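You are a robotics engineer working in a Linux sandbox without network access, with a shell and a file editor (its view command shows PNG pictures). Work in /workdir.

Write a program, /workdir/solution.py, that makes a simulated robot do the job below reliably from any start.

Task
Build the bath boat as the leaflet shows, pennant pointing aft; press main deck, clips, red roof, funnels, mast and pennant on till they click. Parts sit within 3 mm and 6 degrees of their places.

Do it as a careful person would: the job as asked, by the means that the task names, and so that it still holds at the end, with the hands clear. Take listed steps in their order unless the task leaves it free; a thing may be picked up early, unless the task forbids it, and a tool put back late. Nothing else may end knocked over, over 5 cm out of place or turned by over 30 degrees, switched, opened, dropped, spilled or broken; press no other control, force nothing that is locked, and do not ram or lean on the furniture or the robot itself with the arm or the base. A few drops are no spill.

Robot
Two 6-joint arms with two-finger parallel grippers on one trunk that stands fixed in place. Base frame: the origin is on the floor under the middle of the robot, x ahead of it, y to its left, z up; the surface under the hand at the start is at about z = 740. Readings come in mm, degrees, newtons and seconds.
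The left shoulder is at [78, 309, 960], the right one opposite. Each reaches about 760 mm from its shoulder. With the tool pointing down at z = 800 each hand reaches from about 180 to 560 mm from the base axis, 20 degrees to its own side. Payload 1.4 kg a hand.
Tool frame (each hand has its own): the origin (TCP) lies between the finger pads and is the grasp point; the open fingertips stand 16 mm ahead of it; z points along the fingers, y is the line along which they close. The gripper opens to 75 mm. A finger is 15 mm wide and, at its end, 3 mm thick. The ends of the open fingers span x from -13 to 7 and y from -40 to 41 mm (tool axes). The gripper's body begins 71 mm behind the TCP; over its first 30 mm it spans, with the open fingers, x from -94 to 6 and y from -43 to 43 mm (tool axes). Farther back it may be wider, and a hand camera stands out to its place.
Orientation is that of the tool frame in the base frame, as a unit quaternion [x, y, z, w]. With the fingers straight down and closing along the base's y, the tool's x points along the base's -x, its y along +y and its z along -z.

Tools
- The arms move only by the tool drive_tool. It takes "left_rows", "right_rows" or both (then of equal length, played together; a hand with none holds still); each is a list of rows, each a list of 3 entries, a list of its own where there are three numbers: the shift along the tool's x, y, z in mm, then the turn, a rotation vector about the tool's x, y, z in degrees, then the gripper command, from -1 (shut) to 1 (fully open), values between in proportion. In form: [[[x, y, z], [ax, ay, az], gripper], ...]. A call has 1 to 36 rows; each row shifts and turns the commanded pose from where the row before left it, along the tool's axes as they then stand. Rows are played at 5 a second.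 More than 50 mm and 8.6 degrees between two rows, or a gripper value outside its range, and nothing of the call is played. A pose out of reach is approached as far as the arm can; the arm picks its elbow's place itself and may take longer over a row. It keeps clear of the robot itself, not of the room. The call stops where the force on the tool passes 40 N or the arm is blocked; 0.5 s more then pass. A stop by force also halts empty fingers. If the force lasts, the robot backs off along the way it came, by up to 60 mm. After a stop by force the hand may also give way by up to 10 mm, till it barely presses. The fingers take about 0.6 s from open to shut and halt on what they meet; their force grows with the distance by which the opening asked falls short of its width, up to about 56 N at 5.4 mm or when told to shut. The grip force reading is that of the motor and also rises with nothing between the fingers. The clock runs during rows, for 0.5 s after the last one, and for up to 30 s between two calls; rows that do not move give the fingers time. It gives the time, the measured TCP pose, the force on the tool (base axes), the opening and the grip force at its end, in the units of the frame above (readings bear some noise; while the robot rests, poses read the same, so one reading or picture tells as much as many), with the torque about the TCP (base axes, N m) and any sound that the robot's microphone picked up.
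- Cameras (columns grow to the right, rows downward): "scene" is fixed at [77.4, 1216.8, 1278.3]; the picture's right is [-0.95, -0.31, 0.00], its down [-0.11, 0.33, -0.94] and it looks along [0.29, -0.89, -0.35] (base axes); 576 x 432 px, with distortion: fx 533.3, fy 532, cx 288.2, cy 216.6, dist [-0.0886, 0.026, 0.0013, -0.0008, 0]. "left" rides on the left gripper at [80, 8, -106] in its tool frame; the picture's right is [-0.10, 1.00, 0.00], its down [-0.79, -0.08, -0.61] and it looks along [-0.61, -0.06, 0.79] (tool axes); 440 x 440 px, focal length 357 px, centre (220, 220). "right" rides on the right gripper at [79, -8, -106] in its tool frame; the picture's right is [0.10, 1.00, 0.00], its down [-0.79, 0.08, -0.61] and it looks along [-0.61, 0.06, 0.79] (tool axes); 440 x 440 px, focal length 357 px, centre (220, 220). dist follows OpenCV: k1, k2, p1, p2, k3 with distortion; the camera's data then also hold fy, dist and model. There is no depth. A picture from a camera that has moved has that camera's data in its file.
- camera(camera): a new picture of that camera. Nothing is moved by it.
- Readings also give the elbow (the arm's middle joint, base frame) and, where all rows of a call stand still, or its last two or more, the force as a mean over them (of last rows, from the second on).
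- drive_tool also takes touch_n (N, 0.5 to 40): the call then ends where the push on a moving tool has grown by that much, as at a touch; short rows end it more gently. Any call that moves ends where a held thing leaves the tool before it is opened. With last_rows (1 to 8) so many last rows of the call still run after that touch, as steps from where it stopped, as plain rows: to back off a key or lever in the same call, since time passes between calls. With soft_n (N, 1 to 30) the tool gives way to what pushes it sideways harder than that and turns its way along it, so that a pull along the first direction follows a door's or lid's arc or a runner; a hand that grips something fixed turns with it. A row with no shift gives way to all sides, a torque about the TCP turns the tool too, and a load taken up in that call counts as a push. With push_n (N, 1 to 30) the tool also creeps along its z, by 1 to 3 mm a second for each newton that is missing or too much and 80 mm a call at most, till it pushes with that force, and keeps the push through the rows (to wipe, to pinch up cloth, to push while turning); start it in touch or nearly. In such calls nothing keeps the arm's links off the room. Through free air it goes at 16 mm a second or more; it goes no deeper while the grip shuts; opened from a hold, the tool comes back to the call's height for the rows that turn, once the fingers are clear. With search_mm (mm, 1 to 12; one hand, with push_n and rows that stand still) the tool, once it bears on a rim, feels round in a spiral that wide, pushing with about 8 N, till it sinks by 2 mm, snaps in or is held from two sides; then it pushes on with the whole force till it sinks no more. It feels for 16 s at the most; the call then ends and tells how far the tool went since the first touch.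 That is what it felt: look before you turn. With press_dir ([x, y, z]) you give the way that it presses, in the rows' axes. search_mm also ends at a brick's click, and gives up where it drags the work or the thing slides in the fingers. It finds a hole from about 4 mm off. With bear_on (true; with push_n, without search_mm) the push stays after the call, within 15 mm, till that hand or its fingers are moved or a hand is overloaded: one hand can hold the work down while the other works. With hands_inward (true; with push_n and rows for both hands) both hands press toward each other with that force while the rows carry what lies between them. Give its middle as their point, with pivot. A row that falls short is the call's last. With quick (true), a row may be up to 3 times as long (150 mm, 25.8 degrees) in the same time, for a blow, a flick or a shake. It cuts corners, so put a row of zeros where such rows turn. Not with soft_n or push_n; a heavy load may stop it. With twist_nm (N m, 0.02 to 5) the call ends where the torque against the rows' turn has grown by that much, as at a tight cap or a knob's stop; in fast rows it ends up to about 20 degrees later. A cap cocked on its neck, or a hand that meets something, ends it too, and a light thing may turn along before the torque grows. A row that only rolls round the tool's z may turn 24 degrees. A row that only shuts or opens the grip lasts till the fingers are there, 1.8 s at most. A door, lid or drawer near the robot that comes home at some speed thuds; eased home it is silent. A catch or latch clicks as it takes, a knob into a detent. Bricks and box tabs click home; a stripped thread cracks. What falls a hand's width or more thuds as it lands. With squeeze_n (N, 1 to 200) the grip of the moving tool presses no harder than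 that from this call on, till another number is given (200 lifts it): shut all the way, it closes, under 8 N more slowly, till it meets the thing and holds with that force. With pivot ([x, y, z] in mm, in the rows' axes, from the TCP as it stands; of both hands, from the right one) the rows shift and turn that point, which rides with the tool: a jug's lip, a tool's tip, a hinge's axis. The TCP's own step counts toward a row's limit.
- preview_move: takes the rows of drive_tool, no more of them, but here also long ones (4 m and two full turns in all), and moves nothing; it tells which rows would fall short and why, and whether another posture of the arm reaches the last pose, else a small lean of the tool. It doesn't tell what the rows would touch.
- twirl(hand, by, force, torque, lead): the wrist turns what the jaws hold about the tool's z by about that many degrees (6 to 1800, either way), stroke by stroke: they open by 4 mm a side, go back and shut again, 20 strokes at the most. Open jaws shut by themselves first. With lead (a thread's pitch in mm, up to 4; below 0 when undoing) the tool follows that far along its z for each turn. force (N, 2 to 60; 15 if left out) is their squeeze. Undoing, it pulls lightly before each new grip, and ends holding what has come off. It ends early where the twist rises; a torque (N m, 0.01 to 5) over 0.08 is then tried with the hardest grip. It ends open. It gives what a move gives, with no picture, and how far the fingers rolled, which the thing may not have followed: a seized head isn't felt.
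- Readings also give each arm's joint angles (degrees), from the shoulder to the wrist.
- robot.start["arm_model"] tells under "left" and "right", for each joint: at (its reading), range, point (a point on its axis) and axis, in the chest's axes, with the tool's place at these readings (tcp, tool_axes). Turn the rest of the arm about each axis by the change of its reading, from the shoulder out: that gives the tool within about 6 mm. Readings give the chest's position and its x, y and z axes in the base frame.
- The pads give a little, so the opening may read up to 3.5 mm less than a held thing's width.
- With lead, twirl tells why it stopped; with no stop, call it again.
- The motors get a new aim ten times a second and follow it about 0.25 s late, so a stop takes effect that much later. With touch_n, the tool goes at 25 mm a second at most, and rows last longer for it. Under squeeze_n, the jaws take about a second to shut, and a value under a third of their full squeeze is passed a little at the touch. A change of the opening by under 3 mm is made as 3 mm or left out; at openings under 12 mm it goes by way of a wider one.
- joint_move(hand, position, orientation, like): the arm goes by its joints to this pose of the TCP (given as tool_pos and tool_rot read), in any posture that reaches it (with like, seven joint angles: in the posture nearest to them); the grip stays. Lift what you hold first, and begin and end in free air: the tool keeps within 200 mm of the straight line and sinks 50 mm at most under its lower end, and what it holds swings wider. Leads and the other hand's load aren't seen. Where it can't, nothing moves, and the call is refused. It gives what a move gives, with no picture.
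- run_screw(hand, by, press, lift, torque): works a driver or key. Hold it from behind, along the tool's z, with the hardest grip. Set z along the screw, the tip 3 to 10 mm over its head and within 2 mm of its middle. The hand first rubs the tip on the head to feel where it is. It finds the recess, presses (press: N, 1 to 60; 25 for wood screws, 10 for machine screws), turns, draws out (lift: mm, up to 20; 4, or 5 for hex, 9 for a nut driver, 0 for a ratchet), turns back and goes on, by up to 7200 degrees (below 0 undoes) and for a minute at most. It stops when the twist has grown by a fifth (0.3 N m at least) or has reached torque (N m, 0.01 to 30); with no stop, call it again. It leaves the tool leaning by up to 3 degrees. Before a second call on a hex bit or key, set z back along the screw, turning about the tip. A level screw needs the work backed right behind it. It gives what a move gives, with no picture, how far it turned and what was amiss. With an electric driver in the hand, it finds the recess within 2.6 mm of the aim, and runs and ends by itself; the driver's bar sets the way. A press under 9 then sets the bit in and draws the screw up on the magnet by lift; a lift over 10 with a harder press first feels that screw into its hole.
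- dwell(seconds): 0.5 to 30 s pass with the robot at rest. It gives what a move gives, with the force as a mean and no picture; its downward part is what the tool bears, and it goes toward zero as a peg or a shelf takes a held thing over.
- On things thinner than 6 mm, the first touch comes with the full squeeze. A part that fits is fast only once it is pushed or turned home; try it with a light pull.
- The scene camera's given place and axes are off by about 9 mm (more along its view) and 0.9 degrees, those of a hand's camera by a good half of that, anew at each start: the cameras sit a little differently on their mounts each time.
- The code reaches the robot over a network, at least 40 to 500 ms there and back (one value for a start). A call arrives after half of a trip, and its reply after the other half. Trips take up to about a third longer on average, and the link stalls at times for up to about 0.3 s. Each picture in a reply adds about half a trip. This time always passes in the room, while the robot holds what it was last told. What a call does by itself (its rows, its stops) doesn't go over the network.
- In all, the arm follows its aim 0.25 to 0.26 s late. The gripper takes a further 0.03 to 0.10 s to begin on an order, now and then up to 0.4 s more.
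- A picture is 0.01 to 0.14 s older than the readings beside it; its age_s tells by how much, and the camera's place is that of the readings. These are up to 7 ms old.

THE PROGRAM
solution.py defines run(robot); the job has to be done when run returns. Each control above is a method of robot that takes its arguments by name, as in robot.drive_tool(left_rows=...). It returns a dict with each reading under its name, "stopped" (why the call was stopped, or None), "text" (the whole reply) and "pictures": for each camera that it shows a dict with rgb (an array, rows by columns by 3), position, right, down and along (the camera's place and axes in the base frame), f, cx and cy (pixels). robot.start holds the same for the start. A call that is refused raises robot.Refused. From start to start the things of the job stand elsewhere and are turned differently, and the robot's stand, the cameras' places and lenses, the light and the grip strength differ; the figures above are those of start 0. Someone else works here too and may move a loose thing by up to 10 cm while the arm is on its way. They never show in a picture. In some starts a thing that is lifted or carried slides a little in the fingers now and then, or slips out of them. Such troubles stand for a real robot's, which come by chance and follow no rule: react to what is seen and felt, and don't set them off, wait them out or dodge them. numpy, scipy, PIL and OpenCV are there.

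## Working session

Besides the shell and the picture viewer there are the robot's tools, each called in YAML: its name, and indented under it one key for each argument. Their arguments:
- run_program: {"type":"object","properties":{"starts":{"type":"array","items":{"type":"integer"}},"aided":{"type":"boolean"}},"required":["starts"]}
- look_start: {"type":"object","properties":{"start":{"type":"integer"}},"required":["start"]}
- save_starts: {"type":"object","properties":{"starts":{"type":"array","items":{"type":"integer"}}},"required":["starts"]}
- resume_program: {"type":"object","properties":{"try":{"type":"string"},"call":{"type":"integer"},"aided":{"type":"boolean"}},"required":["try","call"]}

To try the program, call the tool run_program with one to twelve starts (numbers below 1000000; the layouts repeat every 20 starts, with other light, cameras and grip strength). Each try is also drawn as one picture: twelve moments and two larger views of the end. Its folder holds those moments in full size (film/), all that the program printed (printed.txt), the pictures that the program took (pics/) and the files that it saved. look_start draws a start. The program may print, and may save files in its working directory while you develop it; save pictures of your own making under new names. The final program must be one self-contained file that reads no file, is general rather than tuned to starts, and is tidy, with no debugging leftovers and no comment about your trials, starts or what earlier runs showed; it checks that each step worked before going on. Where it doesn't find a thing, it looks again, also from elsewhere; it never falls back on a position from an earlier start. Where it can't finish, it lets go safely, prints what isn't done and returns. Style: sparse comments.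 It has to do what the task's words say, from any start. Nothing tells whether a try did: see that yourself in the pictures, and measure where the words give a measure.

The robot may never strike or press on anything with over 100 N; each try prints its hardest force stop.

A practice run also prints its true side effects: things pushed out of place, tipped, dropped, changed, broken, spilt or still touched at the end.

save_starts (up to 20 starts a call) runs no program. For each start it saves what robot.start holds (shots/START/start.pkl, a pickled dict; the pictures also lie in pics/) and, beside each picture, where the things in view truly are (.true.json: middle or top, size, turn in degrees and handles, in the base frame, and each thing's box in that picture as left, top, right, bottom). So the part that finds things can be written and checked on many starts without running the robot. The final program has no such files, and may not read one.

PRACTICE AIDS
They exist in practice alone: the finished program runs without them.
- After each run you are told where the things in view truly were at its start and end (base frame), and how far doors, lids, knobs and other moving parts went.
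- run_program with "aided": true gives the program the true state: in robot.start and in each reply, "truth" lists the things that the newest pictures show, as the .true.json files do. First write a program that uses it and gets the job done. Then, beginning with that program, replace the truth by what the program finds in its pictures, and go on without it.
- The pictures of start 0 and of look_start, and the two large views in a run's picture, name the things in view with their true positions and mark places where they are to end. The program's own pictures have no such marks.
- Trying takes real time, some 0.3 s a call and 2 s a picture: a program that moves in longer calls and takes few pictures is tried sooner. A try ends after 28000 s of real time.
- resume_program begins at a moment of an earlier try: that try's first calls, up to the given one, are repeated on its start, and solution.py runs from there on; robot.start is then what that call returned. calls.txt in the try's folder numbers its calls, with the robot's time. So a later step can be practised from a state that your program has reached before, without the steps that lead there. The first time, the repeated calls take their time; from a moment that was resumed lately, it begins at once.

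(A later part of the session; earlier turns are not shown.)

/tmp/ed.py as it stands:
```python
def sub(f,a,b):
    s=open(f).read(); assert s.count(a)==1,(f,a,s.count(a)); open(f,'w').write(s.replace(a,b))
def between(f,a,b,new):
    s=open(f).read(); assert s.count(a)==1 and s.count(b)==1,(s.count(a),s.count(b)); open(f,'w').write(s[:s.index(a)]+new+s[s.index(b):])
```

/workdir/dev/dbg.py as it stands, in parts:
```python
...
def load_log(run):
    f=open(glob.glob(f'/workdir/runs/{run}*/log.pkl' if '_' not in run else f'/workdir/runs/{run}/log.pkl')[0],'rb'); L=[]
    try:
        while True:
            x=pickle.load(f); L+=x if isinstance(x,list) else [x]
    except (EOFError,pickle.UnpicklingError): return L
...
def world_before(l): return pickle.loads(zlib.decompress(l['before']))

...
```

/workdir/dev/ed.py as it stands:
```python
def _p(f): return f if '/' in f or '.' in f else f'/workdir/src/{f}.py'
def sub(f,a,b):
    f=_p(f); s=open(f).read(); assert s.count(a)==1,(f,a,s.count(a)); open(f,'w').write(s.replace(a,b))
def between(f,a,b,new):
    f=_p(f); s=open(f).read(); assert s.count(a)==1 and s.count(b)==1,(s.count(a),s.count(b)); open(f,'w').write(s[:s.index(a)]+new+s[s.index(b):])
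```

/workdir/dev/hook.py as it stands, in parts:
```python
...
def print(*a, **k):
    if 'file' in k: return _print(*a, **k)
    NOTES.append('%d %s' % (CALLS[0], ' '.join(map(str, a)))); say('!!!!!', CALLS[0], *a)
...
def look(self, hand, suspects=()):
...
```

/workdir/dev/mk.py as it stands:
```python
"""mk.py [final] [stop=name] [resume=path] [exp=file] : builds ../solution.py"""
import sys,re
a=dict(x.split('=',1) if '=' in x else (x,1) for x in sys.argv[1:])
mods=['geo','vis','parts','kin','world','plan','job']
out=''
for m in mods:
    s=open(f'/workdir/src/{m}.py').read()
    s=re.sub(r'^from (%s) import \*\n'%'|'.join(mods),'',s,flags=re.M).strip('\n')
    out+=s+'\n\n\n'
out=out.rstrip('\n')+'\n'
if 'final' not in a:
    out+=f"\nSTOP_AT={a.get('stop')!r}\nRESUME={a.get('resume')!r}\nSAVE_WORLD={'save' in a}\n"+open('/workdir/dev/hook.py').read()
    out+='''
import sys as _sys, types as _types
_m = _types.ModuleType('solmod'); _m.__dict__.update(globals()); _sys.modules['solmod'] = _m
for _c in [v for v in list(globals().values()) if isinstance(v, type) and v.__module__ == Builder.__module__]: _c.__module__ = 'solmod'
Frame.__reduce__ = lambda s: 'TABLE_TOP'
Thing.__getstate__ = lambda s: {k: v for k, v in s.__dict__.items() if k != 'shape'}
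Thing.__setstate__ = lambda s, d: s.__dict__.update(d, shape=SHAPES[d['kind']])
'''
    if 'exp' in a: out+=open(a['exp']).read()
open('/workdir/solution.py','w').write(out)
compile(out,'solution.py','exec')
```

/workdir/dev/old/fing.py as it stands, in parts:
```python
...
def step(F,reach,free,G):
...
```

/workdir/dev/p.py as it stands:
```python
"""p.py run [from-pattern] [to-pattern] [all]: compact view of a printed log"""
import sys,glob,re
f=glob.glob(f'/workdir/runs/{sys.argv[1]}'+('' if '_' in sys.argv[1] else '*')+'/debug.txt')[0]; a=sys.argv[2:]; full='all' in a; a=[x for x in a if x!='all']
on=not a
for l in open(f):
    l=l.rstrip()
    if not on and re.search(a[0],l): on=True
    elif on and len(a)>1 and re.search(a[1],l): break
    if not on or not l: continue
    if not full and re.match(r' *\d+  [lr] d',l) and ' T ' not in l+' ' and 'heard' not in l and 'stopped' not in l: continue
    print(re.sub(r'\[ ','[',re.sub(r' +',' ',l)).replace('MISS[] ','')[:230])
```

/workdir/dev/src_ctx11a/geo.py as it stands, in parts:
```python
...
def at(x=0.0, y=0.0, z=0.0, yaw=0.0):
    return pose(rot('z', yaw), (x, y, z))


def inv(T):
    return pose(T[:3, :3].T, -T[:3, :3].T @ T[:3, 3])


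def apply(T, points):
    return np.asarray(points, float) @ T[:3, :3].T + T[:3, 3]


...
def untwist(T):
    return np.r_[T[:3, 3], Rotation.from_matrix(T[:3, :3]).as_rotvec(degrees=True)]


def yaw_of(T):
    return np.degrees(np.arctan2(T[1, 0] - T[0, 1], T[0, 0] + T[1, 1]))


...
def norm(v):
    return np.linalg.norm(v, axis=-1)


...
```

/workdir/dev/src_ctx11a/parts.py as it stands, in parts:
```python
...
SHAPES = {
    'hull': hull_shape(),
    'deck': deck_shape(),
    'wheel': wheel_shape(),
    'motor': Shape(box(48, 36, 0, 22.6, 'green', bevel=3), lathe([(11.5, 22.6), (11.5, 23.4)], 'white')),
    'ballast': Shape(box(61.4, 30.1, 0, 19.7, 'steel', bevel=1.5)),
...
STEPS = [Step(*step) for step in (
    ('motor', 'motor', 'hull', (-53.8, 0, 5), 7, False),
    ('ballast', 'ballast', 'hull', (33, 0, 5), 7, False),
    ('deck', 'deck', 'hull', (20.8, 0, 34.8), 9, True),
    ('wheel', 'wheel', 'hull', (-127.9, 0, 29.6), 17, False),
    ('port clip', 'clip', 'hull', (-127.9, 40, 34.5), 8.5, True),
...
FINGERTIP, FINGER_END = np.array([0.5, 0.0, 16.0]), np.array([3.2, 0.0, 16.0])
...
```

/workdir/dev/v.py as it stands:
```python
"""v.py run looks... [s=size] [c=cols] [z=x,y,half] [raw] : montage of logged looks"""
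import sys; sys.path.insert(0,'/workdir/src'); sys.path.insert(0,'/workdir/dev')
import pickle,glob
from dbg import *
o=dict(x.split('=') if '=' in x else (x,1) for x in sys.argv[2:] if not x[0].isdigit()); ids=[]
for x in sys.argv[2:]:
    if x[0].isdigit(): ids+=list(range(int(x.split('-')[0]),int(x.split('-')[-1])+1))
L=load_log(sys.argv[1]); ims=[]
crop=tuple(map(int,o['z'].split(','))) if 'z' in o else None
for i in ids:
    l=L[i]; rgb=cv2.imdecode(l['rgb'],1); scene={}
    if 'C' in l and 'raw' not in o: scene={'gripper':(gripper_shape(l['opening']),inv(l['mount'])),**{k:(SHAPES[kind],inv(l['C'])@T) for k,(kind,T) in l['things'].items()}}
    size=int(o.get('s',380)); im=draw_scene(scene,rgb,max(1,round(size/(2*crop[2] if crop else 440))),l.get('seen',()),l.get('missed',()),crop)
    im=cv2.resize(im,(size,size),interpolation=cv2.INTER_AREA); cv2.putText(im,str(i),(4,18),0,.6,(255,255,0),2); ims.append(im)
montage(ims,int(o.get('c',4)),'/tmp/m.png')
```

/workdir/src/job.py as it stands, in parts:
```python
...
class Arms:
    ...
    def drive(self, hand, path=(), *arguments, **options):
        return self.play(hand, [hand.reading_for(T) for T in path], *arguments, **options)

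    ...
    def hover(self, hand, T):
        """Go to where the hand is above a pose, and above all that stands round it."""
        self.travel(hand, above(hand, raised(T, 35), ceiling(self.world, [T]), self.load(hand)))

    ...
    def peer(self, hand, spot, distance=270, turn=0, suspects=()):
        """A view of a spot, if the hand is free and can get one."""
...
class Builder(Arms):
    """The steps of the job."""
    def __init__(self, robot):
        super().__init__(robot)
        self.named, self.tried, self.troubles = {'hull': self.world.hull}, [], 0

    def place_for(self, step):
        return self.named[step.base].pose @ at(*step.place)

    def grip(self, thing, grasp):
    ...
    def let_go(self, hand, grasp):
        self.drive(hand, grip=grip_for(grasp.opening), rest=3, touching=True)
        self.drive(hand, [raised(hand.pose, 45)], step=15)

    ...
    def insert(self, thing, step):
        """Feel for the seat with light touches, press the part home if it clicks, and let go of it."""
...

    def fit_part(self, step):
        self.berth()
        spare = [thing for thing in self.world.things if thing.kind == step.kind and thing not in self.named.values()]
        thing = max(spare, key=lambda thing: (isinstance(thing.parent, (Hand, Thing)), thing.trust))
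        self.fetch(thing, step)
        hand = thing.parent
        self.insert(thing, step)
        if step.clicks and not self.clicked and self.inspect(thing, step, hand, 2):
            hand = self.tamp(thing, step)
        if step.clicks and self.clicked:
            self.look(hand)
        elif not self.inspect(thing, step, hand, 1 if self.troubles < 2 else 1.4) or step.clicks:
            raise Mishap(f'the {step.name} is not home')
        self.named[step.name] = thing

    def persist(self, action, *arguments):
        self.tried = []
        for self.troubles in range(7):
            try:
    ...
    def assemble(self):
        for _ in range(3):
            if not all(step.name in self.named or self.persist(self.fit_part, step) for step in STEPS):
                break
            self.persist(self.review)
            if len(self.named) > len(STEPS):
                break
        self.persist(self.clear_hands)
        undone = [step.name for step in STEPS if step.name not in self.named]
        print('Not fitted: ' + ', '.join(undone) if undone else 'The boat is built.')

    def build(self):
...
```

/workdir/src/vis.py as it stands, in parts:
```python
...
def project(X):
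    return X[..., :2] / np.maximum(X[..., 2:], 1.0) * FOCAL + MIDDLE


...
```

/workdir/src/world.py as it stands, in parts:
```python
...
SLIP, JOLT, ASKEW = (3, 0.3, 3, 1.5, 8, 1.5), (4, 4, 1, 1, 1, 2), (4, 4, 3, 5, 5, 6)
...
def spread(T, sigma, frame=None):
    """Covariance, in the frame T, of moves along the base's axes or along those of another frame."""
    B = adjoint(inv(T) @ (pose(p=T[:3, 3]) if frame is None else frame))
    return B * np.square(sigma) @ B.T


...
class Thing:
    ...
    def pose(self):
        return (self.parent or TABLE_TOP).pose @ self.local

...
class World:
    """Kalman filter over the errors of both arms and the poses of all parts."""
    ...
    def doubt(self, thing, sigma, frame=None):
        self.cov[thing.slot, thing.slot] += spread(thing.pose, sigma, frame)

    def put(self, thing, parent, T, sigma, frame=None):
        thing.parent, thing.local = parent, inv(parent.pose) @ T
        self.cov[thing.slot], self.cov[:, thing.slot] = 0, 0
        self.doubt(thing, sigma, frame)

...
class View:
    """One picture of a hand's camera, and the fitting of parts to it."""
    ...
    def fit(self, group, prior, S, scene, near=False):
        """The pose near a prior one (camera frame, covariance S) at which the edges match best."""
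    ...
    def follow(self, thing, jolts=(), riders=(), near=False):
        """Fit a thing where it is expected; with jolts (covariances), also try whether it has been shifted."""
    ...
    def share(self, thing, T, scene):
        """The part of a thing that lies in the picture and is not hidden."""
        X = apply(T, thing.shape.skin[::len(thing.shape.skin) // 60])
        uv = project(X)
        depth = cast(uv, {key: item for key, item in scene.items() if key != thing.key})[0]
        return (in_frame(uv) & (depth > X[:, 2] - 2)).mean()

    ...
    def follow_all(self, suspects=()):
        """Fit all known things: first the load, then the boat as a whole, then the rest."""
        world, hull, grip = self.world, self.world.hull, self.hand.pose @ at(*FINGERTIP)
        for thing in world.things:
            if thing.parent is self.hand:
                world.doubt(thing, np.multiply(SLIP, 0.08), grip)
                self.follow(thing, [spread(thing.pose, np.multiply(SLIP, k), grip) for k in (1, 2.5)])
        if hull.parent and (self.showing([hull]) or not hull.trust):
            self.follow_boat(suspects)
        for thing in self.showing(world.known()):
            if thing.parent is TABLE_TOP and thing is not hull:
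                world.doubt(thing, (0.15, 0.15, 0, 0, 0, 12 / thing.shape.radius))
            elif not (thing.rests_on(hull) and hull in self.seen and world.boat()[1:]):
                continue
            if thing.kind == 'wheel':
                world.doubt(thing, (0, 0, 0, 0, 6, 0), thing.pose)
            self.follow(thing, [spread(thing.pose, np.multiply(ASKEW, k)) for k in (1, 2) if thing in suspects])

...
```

```bash
cd /workdir; export OMP_NUM_THREADS=1; cp -r src dev/src_ctx11b; S='s/ \(sun\|funne\|penna\|crown\|clip\|life\|cabin\|blue\|green\|wheel\|roof\):[0-9][0-9]*//g'; r() { awk -v a=$2 -v b=$3 '{n=$1+0} ($1 ~ /^[0-9]+$/){on=(n>=a&&n<=b)} on' runs/$1/debug.txt | tr -s ' ' | sed "$S" | cut -c1-160; echo; }; r 050_start78 486 506; r 050_start80 385 402; r 050_start81 188 215 | sed 's/ \(hull\|deck\):[0-9]*//g'
```

```text
 486 r d[-1.1 -0.1 -1.1] e[-0.4 -0. -1. ] F[ 1 3 0] o74.8 
 487 LOOK#139 r hull:92 deck:50 MISS[] own[ 0.6 0.4 -0.2 -0.1 0.5 -0. ] 2.7s
 PLACED blue sailor [ 0.6 0.4 -0.2 -0.1 0.5 -0. ] click False hull [ 359. 45.8 741.5] -88.5
===== mast call 487 t 707.5
 grasp mast 15 right yaw 0 pitch 15 -> 14 spin 0 at [ 0. 0. 15.5] cost 3.4 thing [ 570.5 -276.3 744.4] -90.1 down [-0. 0. -1.] 1.4s
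 488 r d[ 237.7 -392.8 -19.3] e[-0.5 0. 0.8] F[ 1 0 1] o74.8 
 489 LOOK#140 r mast:76 MISS[] 0.3s
 490 r d[ -1.3 -1.1 -40.6] e[ 0.1 -0.6 -0.3] F[-3 0 0] o25.3 
 491 LOOK#141 r mast:73 MISS[] 0.3s
 492 r d[ -1.4 -1. -18.7] e[-0.8 0.2 2. ] F[-2 0 1] o25.3 
 493 r d[ 1.1 0.3 -26.9] e[ 0. 0.1 -0.6] F[ 0 0 1] o25.3 
 494 LOOK#142 r mast:84 MISS[] 0.3s
 495 r d[-0.6 0.9 -1.2] e[ 0. 0.4 -0.9] F[ 0 -1 1] o25.3 
 496 r d[-1.6 -0.5 -2.6] e F[ 4 0 0] o15.0 
 497 r d[ 1.2 0.3 2.1] e F[-2 0 0] o25.8 T 
 498 r d[ 1.3 -0.7 45.3] e[ 1.4 -0.8 0.9] F[ 0 0 -1] o25.8 
!!!!! 498 Trouble: the fingers missed the mast
===== mast call 498 t 729.7
 grasp mast 15 right yaw -15 pitch 15 -> 14 spin 0 at [ 0. 0. 32.] cost 3.4 thing [ 570.4 -276.4 744.3] -90.1 down [-0. 0. -1.] 1.4s
 499 r d[-0.5 0.9 38. ] e[-0.1 0.1 1.7] F[-5 0 -1] o25.8 
 500 r d[-0.1 2.2 -0.8] e[ 0.2 1.4 0.9] F[ 0 0 1] o75.0 
 501 LOOK#143 r mast:72 MISS[] 0.3s
 502 r d[ -2.7 -0.7 -20.1] e[-1. -0.1 0.4] F[ 1 0 1] o25.8 
 503 LOOK#144 r mast:70 MISS[] 0.3s
 504 r d[ -0.7 -1.7 -21.3] e[-1. -0.1 -0.5] F[-2 0 0] o25.8 
 505 r d[ 1.8 1.1 -22.9] e[ 0.6 0.5 1.2] F[ 0 0 1] o25.8 
 506 LOOK#145 r mast:77 MISS[] 0.3s

 385 r d[-2.2 0.2 -6.3] e[-0.1 0.4 3. ] F[ 1 1 2] o74.7 
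 386 LOOK#101 r hull:92 deck:80 MISS['life ring 9'] own[-0.4 0.1 0.1 0.6 0.1 0.3] 0.8s
 PLACED wheelhouse [-0.4 0.1 0.1 0.6 0.1 0.3] click False hull [ 358.2 50.2 741.4] -89.8
===== roof call 386 t 505.9
 grasp roof 11 right yaw 0 pitch 30 -> 30 spin 0 at [ 0. 0. 3.5] cost 8.2 thing [ 648.6 -337.8 744.3] -89.6 down [-0. 0. -1.] 0.3s
 387 r d[ 288.1 -376.7 -24.2] e[-0.9 0.7 0.7] F[ 0 0 1] o74.7 
 388 LOOK#102 r MISS[] 0.2s
 389 r d[ -0.5 -1.9 -49.9] e[-0.2 -1.3 -0.3] F[-4 1 1] o56.7 
 390 LOOK#103 r MISS[] 0.3s
 391 r d[ -1.8 -2.4 -19.4] e[-1.3 -0.5 0.7] F[ 1 0 1] o56.7 
 392 r d[ -0.2 1.2 -25.4] e[-1.8 -0.2 0. ] F[ 0 0 2] o56.7 
 393 LOOK#104 r MISS[] 0.2s
 394 r d[-0.1 0.5 0. ] e[-0.8 0.1 0.5] F[-5 0 3] o56.7 
 395 r d[ 0.2 -0. -0.2] e[-0.7 -0.1 0.3] F[-5 1 4] o56.7 
 396 r d[ 0.2 -0. -0.2] e[-0.6 -0.1 0.1] F[-7 0 5] o56.7 
 397 r d[ 0.3 0.5 -0.3] e[-0.5 0.4 -0.2] F[-11 0 6] o56.5 
 398 r d[-0.1 0. -0.1] e[-0.7 0.4 -0.1] F[-1 0 9] o56.7 
 399 r d[ 0. 0.6 0.3] e[-0.7 1. -1.4] F[ 1 -1 8] o56.7 
 400 r d[ 5.8 -1.6 25.2] e[ 6.1 -1.5 -4.6] F[ 0 0 -2] o56.7 
!!!!! 400 Trouble: the right hand is held up
===== roof call 400 t 525.3
 grasp roof 11 right yaw 0 pitch 30 -> 30 spin 0 at [ 0. 0. 3.5] cost 10.2 thing [ 648.6 -337.8 744.3] -89.7 down [-0. 0. -1.] 0.3s
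 401 r d[-4.4 2.1 71.6] e[-4.5 2. 3.6] F[ 1 0 -1] o56.7 
 402 r d[ 0.6 -1.9 0.7] e[ 1.3 -0.4 4.1] F[ 2 0 0] o74.7 

 188 l d[-0.1 0.1 3.2] e[ 0.6 -0.5 -1.1] F[ 1 0 -2] o25.0 rel [-0.2 -1.3 2.9 -0.2 0.1 0.5] 
 189 l d[-0. 0.3 -0.2] e[-0.9 0.4 -0. ] F[ 0 0 0] o25.0 rel [-0.5 -1.3 2.7 -0.2 0.1 0.5] 
 190 l d[ 0.5 -0.1 1.5] e[-0.4 0.2 1.5] F[-3 0 0] o25.0 rel [-0.5 -1. 4.2 -0.5 0.3 0.4] 
 191 l d[-0.5 0. -1.1] e[-1.2 0.3 0. ] F[ 1 -1 0] o25.0 rel [-0.5 -1.6 3.1 -0.7 0.3 0.4] 
 192 l d[ 0.6 0.1 -0.8] e[-0.5 0.4 -0.4] F[-2 1 1] o25.0 rel [-0.6 -1. 2.3 -0.7 0.3 0.4] 
 193 l d[ 1. -0.5 -0. ] e[ 0.3 -0.1 -0.2] F[-2 0 1] o25.0 rel [-0.1 -0.1 2.3 -0.8 0.3 0.4] 
 194 l d[-0.1 0.5 -2. ] e[-0. 0.5 3.3] F[ 0 0 8] o25.0 T rel [-0.6 -0.2 0.3 -0.9 0.3 0.4] 
 195 LOOK#57 l MISS[] rel [ 0.1 0.9 1.1 -0.5 0.4 0.3] 0.8s
 196 l d[-0.4 0.5 -1. ] e[ 2.2 -2.1 4.5] F[-1 0 11] o25.0 T rel [-0.4 0.4 0.1 -0.7 0.5 0.1] 
 197 l d[-0.3 -0.3 -0.5] e[ 2.1 -3.1 5.7] F[ 2 0 14] o25.0 T rel [-0.1 0.2 -0.4 -0.6 0.6 0.1] 
 198 l d[ 0.1 0.7 -0.5] e[ 2.1 -3.2 6.9] F[ 2 0 18] o25.0 T rel [-0.8 0.2 -1. -0.6 0.6 0.3] 
 199 l d[-0.1 0.1 -0.2] e[ 1.9 -3.4 8.4] F[ 1 0 19] o25.0 T rel [-0.9 0.1 -1.2 -0.6 0.6 0.3] 
 200 l d[-0.6 -0.5 -1. ] e[ 1.1 -4.2 9. ] F[ 1 0 23] o25.0 T rel [-0.4 -0.5 -2.2 -0.6 0.5 0. ] {'heard': 'snap'}
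 201 l d[ 0.6 -0.8 3.4] e[ 0.6 -0.9 1.7] F[-2 0 6] o25.0 T rel [ 0.5 0. 1.2 -0.7 0.4 0. ] {'heard': 'pop'}
 202 l d[-0.5 0.2 -0.5] e F[-2 2 4] o38.9 T 
 203 l d[ 0.1 1.6 43.4] e[ 0.2 1.4 -1.4] F[-2 0 -2] o38.9 
 204 l d[ 0.6 -2.3 -6.8] e[-0.2 -0.8 2.4] F[ 0 0 2] o74.9 
 205 LOOK#58 l MISS[] own[ 0.5 0.9 1.1 -0.2 0. 0.3] 0.5s
 grasp clip 6 left yaw -88 pitch 10 -> 10 spin 0 at [ 2.7 0. 17.5] cost 8.0 thing [ 400.3 173.7 776.1] -88.1 down [-0. 0. -1.] 0.5s
 206 l d[-2. -0.1 6.8] e[-0.2 0.4 -2.9] F[ 3 -1 -1] o74.9 
 207 LOOK#59 l MISS[] 0.6s
 208 l d[ 0.4 0.3 -21.1] e[ 0.6 0.7 1.2] F[-1 0 1] o0.0 
 209 LOOK#60 l MISS[] 0.6s
 210 l d[ 1.2 0.3 -4.6] e[ 0.8 -0.7 0. ] F[ 1 0 1] o0.0 
 211 l d[-0.1 -0. -1.6] e[ 0.3 -0.7 -0.2] F[ 0 0 1] o0.0 
 212 l d[-1.1 0.8 -0.9] e[-0.8 0.1 -0.6] F[ 1 -1 0] o0.0 
 213 l d[ 0.9 0.8 -4.3] e[ 0.3 0.7 3.2] F[-2 0 11] o0.0 T 
 214 l d[-0.5 -0.2 -0.2] e[ 4.4 -0.8 4.4] F[-2 0 12] o0.0 T 
 215 l d[-0.4 0.5 -0.4] e[ 5.1 -0.9 5.7] F[ 1 -1 13] o0.0 T 
```

View /workdir/runs/050_start84/film.png

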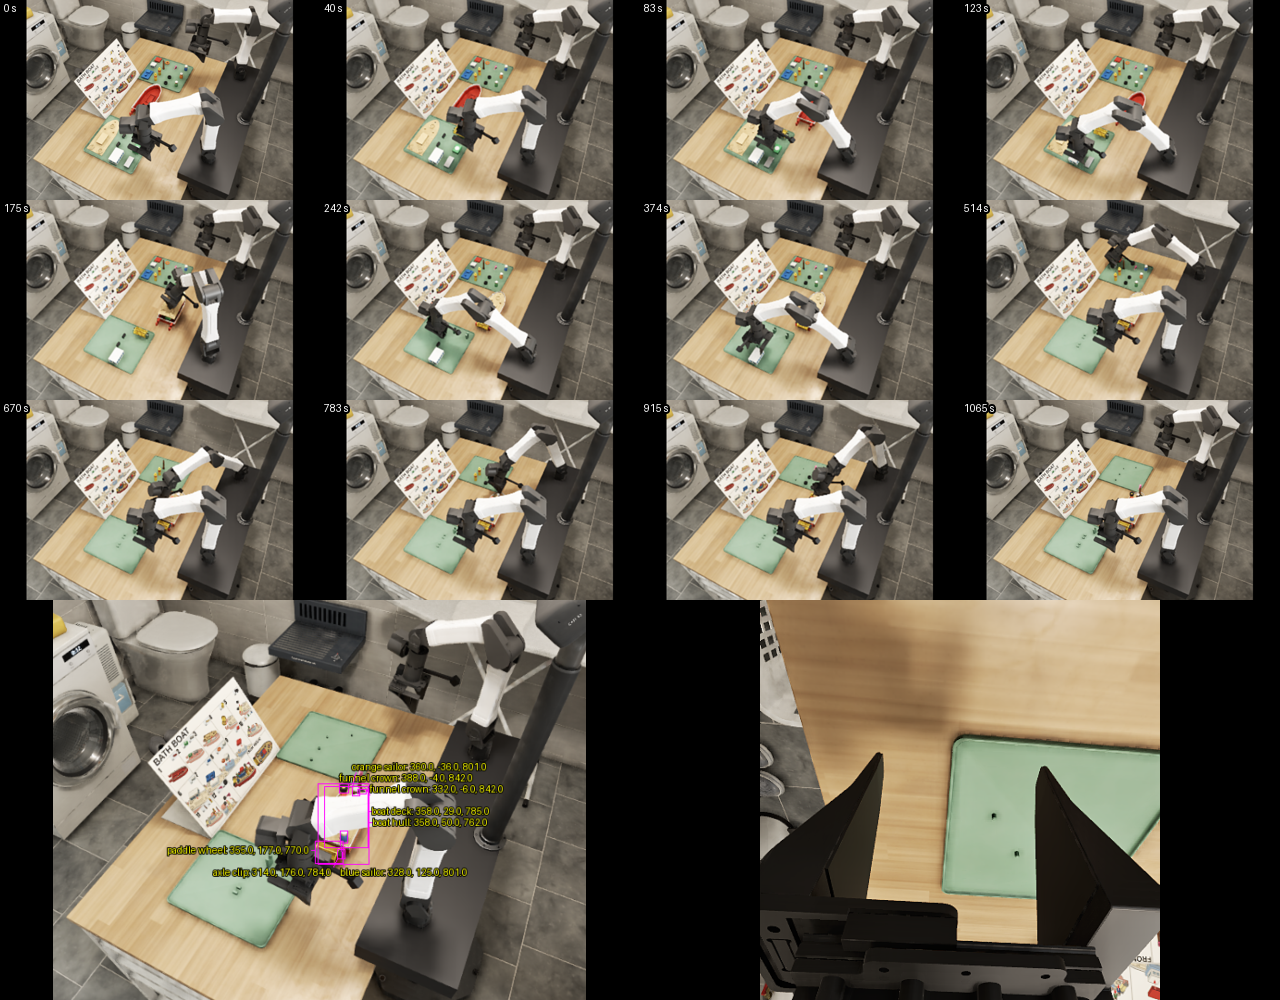

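```bash
cd /workdir; export OMP_NUM_THREADS=1; cat > dev/tp.py <<'E'
"""tp.py RUNS : pennant and mast against their places, refitted freely in the last looks"""
import sys; sys.path.insert(0,'/workdir/src'); sys.path.insert(0,'/workdir/dev')
import glob,os
from dbg import *
np.set_printoptions(precision=1,suppress=True,linewidth=200,sign=' ')
ims=[]
for pat in sys.argv[1:]:
  for d in sorted(glob.glob('/workdir/runs/%s*/log.pkl'%pat)):
    run=os.path.basename(os.path.dirname(d)); L=[l for l in load_log(run) if 'C' in l][-14:]; out=[]; best=None
    for l in L:
        th=l['things']; k=next((k for k in th if k.startswith('pennant')),None); H=th['hull 0'][1]
        place=H@at(20.8,0,34.8)@at(98,0,4.3)@at(0,0,69.8)
        if k is None or k in l['held'] or norm((th[k][1]-place)[:3,3])>8: continue
        W=World(); h=W.hands[l['side']]; h.read=h.pose=l['C']@inv(l['mount']); h.mount=l['mount']; h.opening=l['opening']; h.warmth=np.full(30000,l['warmth'])
        v=View(W,h,cv2.imdecode(l['rgb'],1)); C=inv(l['C']); scene={'gripper':v.gripper,**{q:(SHAPES[kd],C@T) for q,(kd,T) in th.items()}}
        t=Thing('pennant',k,0)
        if v.share(t,C@place,scene)<0.8: continue
        f=v.fit([t],C@place,spread(place,(1.5,1.5,1.5,1,1,12)),scene); e=untwist(inv(place)@l['C']@f.T); sd=np.sqrt(np.linalg.inv(f.H+np.diag(np.array([1.5,1.5,1.5,1,1,12])**-2.))[5,5]) if f.H is not None else 99
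        if f.score>.55: out.append((e[5],sd,e[2]))
        if best is None or f.points>best[0]: best=(f.points,v,project(apply(f.T,[-8,0,0])))
    o=np.array(out); print(run,'n',len(o),'yaw %.1f +-%.1f dz %.1f'%(np.average(o[:,0],weights=o[:,1]**-2),np.sum(o[:,1]**-2)**-.5,np.median(o[:,2])) if len(o) else '', o[:,0] if len(o) else '')
E
python3 dev/tp.py 047 050
```

```text
047_start69 n 4 yaw -0.5 +-0.2 dz -0.1 [-0.9  0.1  0.2 -0.1]
047_start70 n 2 yaw 0.8 +-0.4 dz -0.1 [ 0.9  0.8]
047_start71 n 6 yaw 0.5 +-0.2 dz -0.3 [ 0.1  0.3  1.2  1.3  1.4  1.4]
047_start72 n 5 yaw 0.0 +-0.2 dz -0.1 [-0.4  0.3  0.7  0.8  0.3]
047_start73 n 5 yaw -0.4 +-0.2 dz -0.5 [-0.6 -0.4 -0.1  0.4 -0.1]
047_start74 n 6 yaw -0.1 +-0.2 dz -0.3 [-0.6 -0.4  0.3  0.6  0.9  0.5]
047_start75 n 4 yaw 0.8 +-0.3 dz -0.3 [ 0.6  1.   1.2  0.4]
047_start76 n 6 yaw -0.3 +-0.2 dz -0.7 [-0.7 -0.6  0.5  0.4  0.7  1. ]
050_start77 n 3 yaw 4.4 +-0.3 dz -1.0 [ 4.3  4.6  4.3]
050_start78 n 4 yaw 0.4 +-0.2 dz -0.1 [ 0.1  0.9  1.1  1. ]
050_start79 n 6 yaw 0.4 +-0.1 dz -0.5 [ 0.   0.1  0.8  1.   1.3  0.7]
050_start80 n 5 yaw -0.0 +-0.2 dz -0.5 [-0.4 -0.1  0.6  0.2  0.2]
050_start81 n 3 yaw 0.6 +-0.3 dz -0.5 [ 0.8  0.7  0.3]
050_start82 n 4 yaw -0.1 +-0.2 dz -0.9 [-0.7  0.8  0.8  0.9]
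050_start83 n 3 yaw 0.8 +-0.2 dz -0.2 [ 0.6  1.3  0.5]
050_start84 n 5 yaw 0.3 +-0.2 dz -0.5 [-0.3  0.9  0.8  0.7  0.6]
```

```bash
cd /workdir; export OMP_NUM_THREADS=1; grep "=====" runs/050_start77/debug.txt | awk '{printf "%s ", $0}' | sed 's/===== //g; s/call //g; s/ t [0-9.]*/;/g'; echo; python3 dev/p.py 050_start77 "===== mast" "===== port funnel" | grep "T rel\|grasp\|PLACED\|slip" | cut -c1-130; python3 dev/p.py 050_start77 "===== pennant" "===== port crown" | sed 's/ \(sun\|funne\|crown\|clip\|life\|cabin\|blue\|green\|wheel\|roof\|orang\|hull\|deck\):[0-9][0-9]*//g' | cut -c1-130
```

```text
motor 34; ballast 74; deck 98; wheel 130; port clip 159; starboard clip 200; cabin 258; sun deck 287; life ring 312; life ring 317; wheelhouse 356; roof 382; orange sailor 415; green sailor 443; blue sailor 484; mast 515; port funnel 553; starboard funnel 639; pennant 690; port crown 723; starboard crown 747; 
 grasp mast 15 right yaw 0 pitch 15 -> 15 spin 0 at [0. 0. 15.5] cost 3.7 thing [579.1 -275.7 744.5] -90.1 down [0. 0. -1.] 0.9s
 541 r d[0.4 -0. -6. ] e[0.3 0.1 1.2] F[0 -1 1] o10.9 T rel [0.1 -0.1 5.2 -0.2 -0.1 -0. ]
 542 r d[0.5 -0.3 -4.6] e[0.8 -0.2 3.7] F[-3 -2 7] o10.9 T rel [0.4 0.3 0.6 -0.3 -0.3 0.1]
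 544 r d[-0.6 0.1 -0.9] e[3.2 1.1 5.3] F[-2 -2 12] o10.9 T rel [-0.1 -0.2 0.8 -0.3 -0.2 0.2]
 545 r d[-0.3 0.3 -0.5] e[3.4 1.6 6.7] F[0 0 16] o10.9 T rel [-0.4 -0.5 0.4 -0.3 -0.2 0.3]
 546 r d[0.1 -0.5 -0.3] e[3.8 1.7 8.1] F[0 0 19] o10.9 T rel [0. -0.2 0.1 -0.1 -0.1 0.2]
 547 r d[-0.5 -0.4 -1.3] e[3.7 1.5 8.6] F[-1 -1 21] o10.9 T rel [0.4 -0.6 -1.2 0. 0. 0.2] {'heard': 'snap'}
 548 r d[1.2 0.3 2.2] e[1.2 0.4 0.7] F[-1 -1 0] o10.9 T rel [0.1 0.6 1. 0.1 0. 0.1]
 PLACED mast [-0.1 0.3 -0.1 0.6 0.3 0. ] click True hull [365.3 42.8 741.3] -88.5
===== pennant call 690 t 1207.5
 grasp pennant 18 right yaw 76 pitch 10 -> 10 spin 0 at [0. 0. 4.] cost 4.3 thing [504.8 -321.2 744.4] -88.6 down [0. -0. -1.] 0.2
 692 LOOK#181 r penna:89 0.3s
 695 LOOK#182 r penna:83 0.3s
 699 LOOK#183 r penna:63 slip[0.6 0.1 0.3 0.5 -0. -0.1] 0.5s
 701 LOOK#184 r penna:60 mast:81 rel [-3.3 -1.2 45.2 -0.1 -0.3 0.4] 0.8s
 703 LOOK#185 r penna:64 mast:76 rel [0.4 -0.7 19.1 0.2 -0. -0.1] 1.0s
 708 r d[1. 0.7 -5.1] e[0.9 0.8 2.7] F[1 1 4] o12.8 T rel [-0.2 1.1 9.4 0.6 0.1 -0.2]
 710 LOOK#186 r penna:58 mast:78 rel [-1.4 1.1 18.4 0.1 -0.1 -0.2] 1.2s
 714 r d[0.1 -0.4 -8. ] e[-0. -0.3 0.3] F[0 -1 1] o12.8 T rel [-2.1 0.7 7. 0.3 -0.1 -0.2]
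 715 r d[0.1 -0.7 -8.3] e[0.1 -1. 1.6] F[1 1 6] o12.8 T rel [-1.5 0.7 -1.3 0.3 -0. -0.2]
 716 LOOK#187 r penna:58 mast:79 rel [-2.5 0.9 -1.2 0.1 -0.1 -0.2] 1.1s
 717 r d[-0.6 0.2 -0.3] e[0.8 -0.6 3.6] F[-2 -2 7] o12.8 T rel [-2.7 0.2 -1.6 -0. -0.2 -0.1]
 718 r d[-0.1 0. -0.9] e[0.5 -1.1 4.8] F[0 -1 10] o12.8 T rel [-2.7 0. -2.4 -0.1 -0.4 -0.2] {'heard': 'snap'}
 719 r d[0.1 -0.2 0.7] e[0.1 -0.2 0.2] F[0 -1 4] o12.8 T rel [-2.5 0.2 -1.7 0. -0.3 -0.2]
 720 r d[0.2 0.3 -0.7] e F[-2 -2 0] o27.8 T
 723 LOOK#188 r penna:66 mast:84 1.4s
 PLACED pennant [-0.2 0.2 0. -0.1 0.1 0.6] click True hull [367.4 44.1 741.3] -88.3
```

```bash
cd /workdir; export OMP_NUM_THREADS=1; python3 dev/v.py 050_start77 182 183 185 188 s=450 c=4 z=220,250,90
```

```text
(no output)
```

View /tmp/m.png

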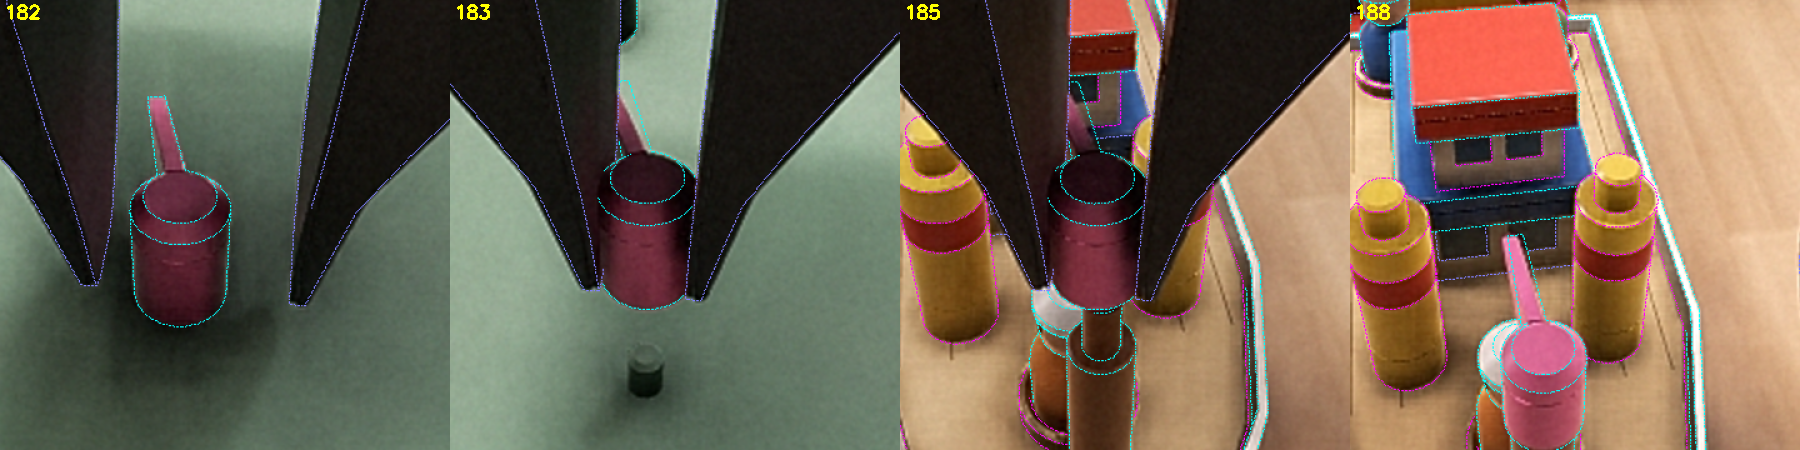

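```bash
cd /workdir; export OMP_NUM_THREADS=1; cat > /tmp/pn.py <<'E'
import sys; sys.path.insert(0,'/workdir/src'); sys.path.insert(0,'/workdir/dev')
import glob,os
from dbg import *
np.set_printoptions(precision=1,suppress=True,linewidth=200,sign=' ')
for d in sorted(glob.glob('/workdir/runs/050*/log.pkl')+glob.glob('/workdir/runs/047*/log.pkl')):
    run=os.path.basename(os.path.dirname(d)); L=[l for l in load_log(run) if 'C' in l and any(k.startswith('pennant') for k in l['held'])]; out=[]
    for l in L[:4]:
        W=world_before(l); h=W.hands[l['side']]; t=next(t for t in W.things if t.kind=='pennant'); l0=t.local
        W.doubt(t,(0,0,0,0,0,5),t.pose)
        v=View(W,h,cv2.imdecode(l['rgb'],1)); grip=h.pose@at(*FINGERTIP); W.doubt(t,np.multiply(SLIP,.08),grip)
        f=v.follow(t,[spread(t.pose,np.multiply(SLIP,k),grip) for k in (1,2.5)])
        out.append('%5.1f(%d>%d)'%(untwist(inv(l0)@t.local)[5],100*l['seen'].get(t.key,0),100*f.score))
    print(run,*out)
E
python3 /tmp/pn.py
```

```text
047_start69   0.7(79>78)   0.3(72>72)  -0.3(71>71)  -0.3(75>75)
047_start70   1.4(72>78)   1.2(64>69)  -0.2(61>62)   0.0(70>71)
047_start71   2.5(69>80)   2.4(76>73)   0.8(74>76)   0.6(76>75)
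047_start72   2.5(73>76)   1.1(60>59)   0.1(62>62)   0.1(66>67)
047_start73   0.7(72>77)   0.4(65>66)  -0.4(68>67)  -0.1(69>69)
047_start74   0.9(77>79)   0.8(65>65)   0.1(68>68)  -0.1(74>74)
047_start75   1.0(69>72)   0.1(63>63)  -0.3(58>59)  -0.2(54>55)
047_start76   0.9(77>80)   0.7(71>73)   0.1(75>75)   0.1(75>75)
050_start77   4.5(63>81)   3.9(60>72)   3.8(64>73)   3.6(58>72)
050_start78   1.8(72>72)  -0.7(61>63)  -0.3(63>64)  -0.2(61>61)
050_start79   2.1(75>78)   0.4(71>72)  -0.1(68>68)  -0.2(72>72)
050_start80   0.5(78>79)   0.5(73>73)  -0.1(70>70)  -0.2(72>72)
050_start81   1.3(73>75)   0.8(70>71)   0.2(70>70)   0.2(74>74)
050_start82   0.8(74>75)  -0.2(62>62)   0.2(63>63)  -0.0(66>66)
050_start83   1.4(73>78)   0.7(63>67)   0.4(65>64)   0.1(74>73)
050_start84   1.1(73>74)   0.9(62>65)   0.3(60>60)   0.0(68>68)
```

```bash
cd /workdir; export OMP_NUM_THREADS=1; python3 - <<'E'
import sys; sys.path.insert(0,'/workdir/dev')
from ed import *
sub('world',"""                world.doubt(thing, np.multiply(SLIP, 0.08), grip)
""","""                world.doubt(thing, np.multiply(SLIP, 0.08), grip)
                if thing.kind == 'pennant':  # its round collar can roll between the fingers
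                    world.doubt(thing, (0, 0, 0, 0, 0, 3), thing.pose)
""")
sub('job',"""    def fit_part(self, step):
""","""    def points_aft(self, thing, step):
        \"\"\"Check the pennant's direction; while it is off, twist it on the mast.\"\"\"
        hand = self.grasp.hand
        for tries_left in (3, 2, 1, 0):
            with suppress(Mishap):
                self.world.doubt(thing, (0, 0, 0, 0, 0, 5))
                if thing in self.look(hand, [thing]) or thing in self.peer(hand, thing.centre, 200, 0, [thing]):
                    if abs(yaw_of(inv(self.place_for(step)) @ thing.pose)) < 4:
                        return True
                    if tries_left:
                        self.grip(thing, self.grasp)
                        self.drive(hand, [self.place_for(step) @ inv(thing.pose) @ hand.pose], rest=2)
                        self.world.put(thing, thing.parent, self.place_for(step), (0.7, 0.7, 1, 0.7, 0.7, 1))
                        self.let_go(hand, self.grasp)
                        self.hover(hand, thing.pose @ self.grasp.hold)
        return False

    def fit_part(self, step):
""")
sub('job',"""        self.named[step.name] = thing

    def persist""","""        self.named[step.name] = thing
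        if step.kind == 'pennant' and not self.points_aft(thing, step):
            self.flaws.append('the pennant does not point aft')

    def persist""")
sub('job',"self.named, self.tried, self.troubles = {'hull': self.world.hull}, [], 0","self.named, self.tried, self.troubles, self.flaws = {'hull': self.world.hull}, [], 0, []")
sub('job',"""        undone = [step.name for step in STEPS if step.name not in self.named]
        print('Not fitted: ' + ', '.join(undone) if undone else 'The boat is built.')
""","""        undone = self.flaws + [f'the {step.name} is not fitted' for step in STEPS if step.name not in self.named]
        print('Not done: ' + ', '.join(undone) if undone else 'The boat is built.')
""")
E
cat > dev/exp_twist.py <<'E'

Builder.flaws = []
_insert = Builder.insert
def insert(self, thing, step):
    if step.kind == 'pennant': self.grasp.spin = 9
    return _insert(self, thing, step)
Builder.insert = insert
E
python3 dev/mk.py resume=/workdir/runs/050_start77/ck_690.pkl exp=dev/exp_twist.py; sed -n 70,112p dev/hook.py | cut -c1-200
```

```text
_fit = Builder.fit_part
def fit_part(self, step, *a, **kw):
    if step[0] == STOP_AT: raise KeyboardInterrupt
    self.dbg_step = step
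    pickle.dump({k: v for k, v in self.__dict__.items() if k != 'robot' and k != 'reply'} | {'reply': {k: v for k, v in self.reply.items() if k != 'pictures'}}, open('ck_%d.pkl' % CALLS[0], 'wb'))
    say('=====', step[0], 'call', CALLS[0], 't', self.reply['time_s'])
    r = _fit(self, step, *a, **kw)
    if step[0] in self.named:
        e = untwist(inv(at(*step[3])) @ self.named[step[0]].local)
        say('   PLACED', step[0], e, 'click', self.clicked, 'hull', self.world.hull.pose[:3, 3], round(yaw_of(self.world.hull.pose), 1))
        if norm(e[:3]) > 2.4: NOTES.append('%d off %s %s' % (CALLS[0], step[0], e))
    return r
Builder.fit_part = fit_part
_plan = cheapest
Thing.fallen = False; Thing.laid_up = np.zeros(3); Builder.tried = []; Builder.troubles = 0; Grasp.stopover = False
def cheapest(world, thing, *a, **kw):
    t0 = _time.process_time(); g = _plan(world, thing, *a, **kw)
    if g: say('   grasp', thing.key, g.hand.side, 'yaw', round(yaw_of((thing.pose @ g.hold)[:3, :3] @ DOWN)), 'pitch', round(np.degrees(np.arcsin(-(thing.pose @ g.hold)[2, 0]))), '->', round(np.degree
    else: say('   grasp NONE', thing.key, thing.pose[:3, 3], -thing.pose[2, :3])
    return g
_verdict = verdict
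def verdict(views, thing, spot):
    t0 = _time.process_time(); e, T = _verdict(views, thing, spot)
    say('   VERDICT', thing.key, len(views), 'views %.2f' % e, *((apply(T, thing.shape.centre), 'down', -T[2, :3], 'z', T[:3, 2]) if e else ()), '%.0fs' % (_time.process_time() - t0))
    return e, T
def run(robot):
    b = Builder.__new__(Builder) if RESUME else Builder(_Robot(robot)); b.robot = _Robot(robot); t0 = _time.time()
    try:
        if RESUME:
            b.__dict__.update(pickle.load(open(RESUME, 'rb'))); CALLS[0] = int(RESUME.split('_')[-1][:-4])
            b.note(robot.start if 'left_tool_rot' in robot.start else b.reply)
            experiment(b) if 'experiment' in globals() else b.assemble()
        else:
            b.build()
    except KeyboardInterrupt:
        pass
    except Exception:
        print(traceback.format_exc()[-700:])
    flush(); pickle.dump(PUSH, open('push.pkl', 'wb')); pickle.dump(TRUTH, open('truth.pkl', 'wb'))
    _print('\n'.join(n[:140] if 'File' not in n else n for n in (NOTES if len(NOTES) < 15 else NOTES[:7] + ['...'] + NOTES[-7:]))); _print('named', len(b.named), 'calls', CALLS[0], 'looks', len(LOG), 
```

resume_program:
  try: "050_start77"
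  call: 690

```text
start 77: the program ran to its end; ended at 1412 s after 113 calls; force stops 0; side effects: none; picture: runs/051_start77/film.png
truly, at the start (base frame, mm): boat hull middle [561.0, 54.0, 762.0], turned -83.0 degrees; ballast weight middle [423.0, 450.0, 755.0], turned -90.0 degrees; paddle wheel middle [450.0, 272.0, 775.0], turned -90.0 degrees; saloon cabin middle [500.0, 450.0, 760.0], turned -90.0 degrees; sun deck middle [645.0, -170.0, 757.0], turned -90.0 degrees; wheelhouse middle [645.0, -265.0, 758.0], turned -90.0 degrees; life ring middle [570.0, -340.0, 749.0], turned -90.0 degrees; funnel crown middle [495.0, -150.0, 752.0], turned -90.0 degrees; funnel crown middle [495.0, -210.0, 752.0], turned -90.0 degrees; blue sailor middle [423.0, -330.0, 767.0], turned -90.0 degrees; green sailor middle [423.0, -160.0, 767.0], turned -90.0 degrees; orange sailor middle [423.0, -245.0, 767.0], turned -90.0 degrees; boat deck middle [627.0, 363.0, 755.0], turned -90.0 degrees; axle clip middle [530.0, 325.0, 756.0], turned -90.0 degrees; wheelhouse roof middle [645.0, -340.0, 751.0], turned -90.0 degrees; funnel middle [570.0, -150.0, 778.0], turned -90.0 degrees
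truly, at the end (base frame, mm): boat hull middle [360.0, 46.0, 762.0], turned -89.0 degrees; paddle wheel middle [357.0, 174.0, 770.0], turned -88.0 degrees; saloon cabin middle [361.0, 57.0, 794.0], turned -89.0 degrees; sun deck middle [361.0, 58.0, 816.0], turned -89.0 degrees; wheelhouse middle [362.0, 38.0, 829.0], turned -89.0 degrees; life ring middle [361.0, 81.0, 820.0], turned -89.0 degrees; funnel crown middle [390.0, -8.0, 842.0], turned -89.0 degrees; funnel crown middle [333.0, -9.0, 842.0], turned -89.0 degrees; blue sailor middle [331.0, 123.0, 801.0], turned -88.0 degrees; green sailor middle [387.0, 124.0, 801.0], turned -89.0 degrees; orange sailor middle [362.0, -40.0, 801.0], turned -89.0 degrees; boat deck middle [361.0, 25.0, 785.0], turned -89.0 degrees; axle clip middle [318.0, 173.0, 784.0], turned -89.0 degrees; axle clip middle [398.0, 175.0, 784.0], turned -88.0 degrees; wheelhouse roof middle [362.0, 38.0, 843.0], turned -89.0 degrees; funnel middle [333.0, -9.0, 812.0], turned -89.0 degrees
803 The boat is built.
named 21 calls 803 looks 31 real 240 cpu 39
```

```bash
cd /workdir; export OMP_NUM_THREADS=1; python3 dev/p.py 051_start77 "===== pennant" "===== port crown" | sed 's/ \(sun\|funne\|crown\|clip\|life\|cabin\|blue\|green\|wheel\|roof\|orang\|hull\|deck\):[0-9][0-9]*//g' | cut -c1-130; python3 dev/tp.py 051;  grep "=====" runs/050_start77/debug.txt | sed -n 17p; python3 dev/p.py 050_start77 "===== port funnel" "===== starboard funnel" | grep "T rel\|grasp\|PLACED\|slip" | cut -c1-130
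```

```text
===== pennant call 690 t 1207.9
 grasp pennant 18 right yaw 76 pitch 10 -> 10 spin 0 at [0. 0. 4.] cost 4.3 thing [504.8 -321.2 744.4] -88.6 down [0. -0. -1.] 0.2
 692 LOOK#0 r penna:88 0.4s
 695 LOOK#1 r penna:85 0.3s
 701 LOOK#2 r penna:81 slip[0.1 0.2 0. 0.2 0.4 -1.6] 0.4s
 703 LOOK#3 r penna:79 mast:77 rel [-4.7 -1.9 45.9 -0.3 0.1 8.8] 0.8s
 705 LOOK#4 r penna:74 mast:77 rel [1. -0.2 20.2 -0. -0.2 8.6] 1.1s
 712 r d[0.5 0.5 -6.8] e[0.4 0.7 1.6] F[0 1 5] o12.8 T rel [-0.5 1. 8.2 0.4 0. 8.6]
 713 r d[0.1 -0.3 -9.6] e[0.5 0.3 1.5] F[0 0 4] o12.8 T rel [-0.2 1. -1.4 0.3 0. 8.5]
 714 LOOK#5 r penna:69 mast:75 rel [-2.3 0.3 -1.6 0.1 0. 8.7] 1.0s
 715 r d[-0.1 -0.8 -0.3] e[1. 0.4 3. ] F[-1 -1 5] o12.8 T rel [-1.6 0.2 -1.9 0.2 0.1 8.8]
 716 r d[0.1 0.5 -0.6] e[1.3 0. 4.6] F[-3 -2 7] o12.8 T rel [-2.1 0.2 -2.5 -0.1 0. 8.6]
 717 r d[-0.6 -0.4 -0.8] e[0.9 -0.7 5.7] F[1 1 11] o12.8 T rel [-1.8 -0.4 -3.3 -0.1 0.2 8.6] {'heard': 'snap'}
 718 r d[0.2 0.1 0.7] e[0.2 0.1 0.2] F[-2 0 1] o12.8 T rel [-1.8 -0.1 -2.6 0.1 0.2 8.6]
 719 r d[-0.1 0.2 -0.4] e F[0 0 1] o27.8 T
 722 LOOK#6 r penna:55 mast:79 1.2s
 723 LOOK#7 r penna:72 mast:78 own[-0.3 0. 0.3 -0. 0.6 8.2] 1.1s
 725 LOOK#8 r mast:78 penna:77 own[-0.4 0. 0.2 -0.1 0.7 8.3] 1.0s
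 728 LOOK#9 r mast:76 penna:60 own[-0.5 0. 0.1 -0.1 0.7 8.4] 1.3s
 734 r d[-0. 0.3 0.4] e F[-3 -2 0] o27.6 T
 737 LOOK#10 r penna:77 mast:82 own[-0.2 0.2 0. -0.1 0.2 1. ] 1.2s
 PLACED pennant [-0.2 0.2 0. -0.1 0.2 1. ] click True hull [367.1 43.8 741.2] -88.3
051_start77 n 3 yaw 2.4 +-0.3 dz -0.9 [ 2.3  2.5  2.3]
===== port funnel call 553 t 967.0
 grasp funnel 17 right yaw 75 pitch 33 -> 32 spin 0 at [0. 0. 24.] cost 6.2 thing [579.3 -210.5 744.3] -89.9 down [0. -0. -1.] 2.1
 572 r d[-0.5 0.8 -3.4] e[-0.5 0.8 4.1] F[0 -2 8] o18.9 T rel [-0.8 -0.2 9.1 0.2 0.3 -0.1]
 578 r d[-0.3 -0.7 -4.9] e[-0.3 -0.7 3.4] F[0 -1 10] o18.9 T rel [-0.5 -0.2 8.5 0.3 0. -0.1]
 584 r d[0.1 0.7 -5.1] e[0.1 0.6 3.8] F[-3 -4 10] o18.9 T rel [-0.9 0.2 8.8 -0.1 0. -0.1]
 593 r d[-0.5 0.3 -2.7] e[-0.5 0.2 5.2] F[-2 -3 11] o18.8 T rel [-2.5 0.3 10.1 -0.4 0. -0.4]
 599 r d[-0.7 1.1 -4.2] e[-0.7 1. 4.2] F[-3 -3 11] o18.8 T rel [-1.3 0.1 9.2 -0. 0.2 0.2]
 608 r d[1.3 -0.3 -6.1] e[1.3 -0.4 1.8] F[0 0 1] o18.8 T rel [0.6 -0.4 6.8 -0.1 0.1 0.2]
 609 r d[0. 1. -6.4] e[1.3 0.6 3.4] F[-4 -3 4] o18.8 T rel [-0.4 -0.2 0.4 0.1 0.1 0.2]
 611 r d[-0.4 -2. -1.6] e[10.3 10.1 8.5] F[-2 -2 10] o18.8 T rel [1.1 -0.6 -0.3 -0. -0.3 -0. ]
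 612 r d[-0.1 -0.4 -0.5] e[12.8 11.6 10.6] F[0 -1 14] o18.8 T rel [1.6 -0.7 -0.8 -0. -0.4 -0.1]
 613 r d[-0.1 0.1 -0.2] e[15.2 13.3 12.9] F[-1 -2 14] o18.8 T rel [1.2 -1. -1. -0.3 -0. -0. ]
 614 r d[-0.4 -0.3 -0.4] e[17.1 14.7 14.9] F[-1 -2 17] o18.8 T rel [1.6 -1.3 -1.4 -0.2 -0.1 0. ]
 615 r d[-0.1 -0.4 -1. ] e[19. 16.7 16.4] F[-1 -2 22] o18.8 T rel [1.9 -1.5 -2.4 -0.2 -0. 0. ]
 616 r d[-0.6 -0.5 -1.5] e[20.8 20.1 17.9] F[-2 -4 25] o18.8 T rel [2.6 -2.4 -4. -0.7 -0.4 0. ]
 617 r d[-2. -1.7 -3.1] e[20.4 22.1 17.5] F[-1 -3 25] o18.8 T rel [4.3 -4.5 -7.1 -0.9 -0.5 0. ]
 618 r d[4. 4.3 6.8] e[4.1 4.4 4.6] F[-4 -4 7] o18.8 T rel [-0.4 -0.3 -0.2 -0.6 0.4 0.2]
 grasp funnel 17 right yaw 47 pitch 10 -> 10 spin 0 at [-1.9 1.9 65.9] cost 2.3 thing [395.7 -9. 779.7] -88.2 down [-0. 0. -1.] 0.
 PLACED port funnel [0.3 -0.1 0.3 0.4 0.7 -0. ] click True hull [366.1 44.8 741.1] -88.2
```

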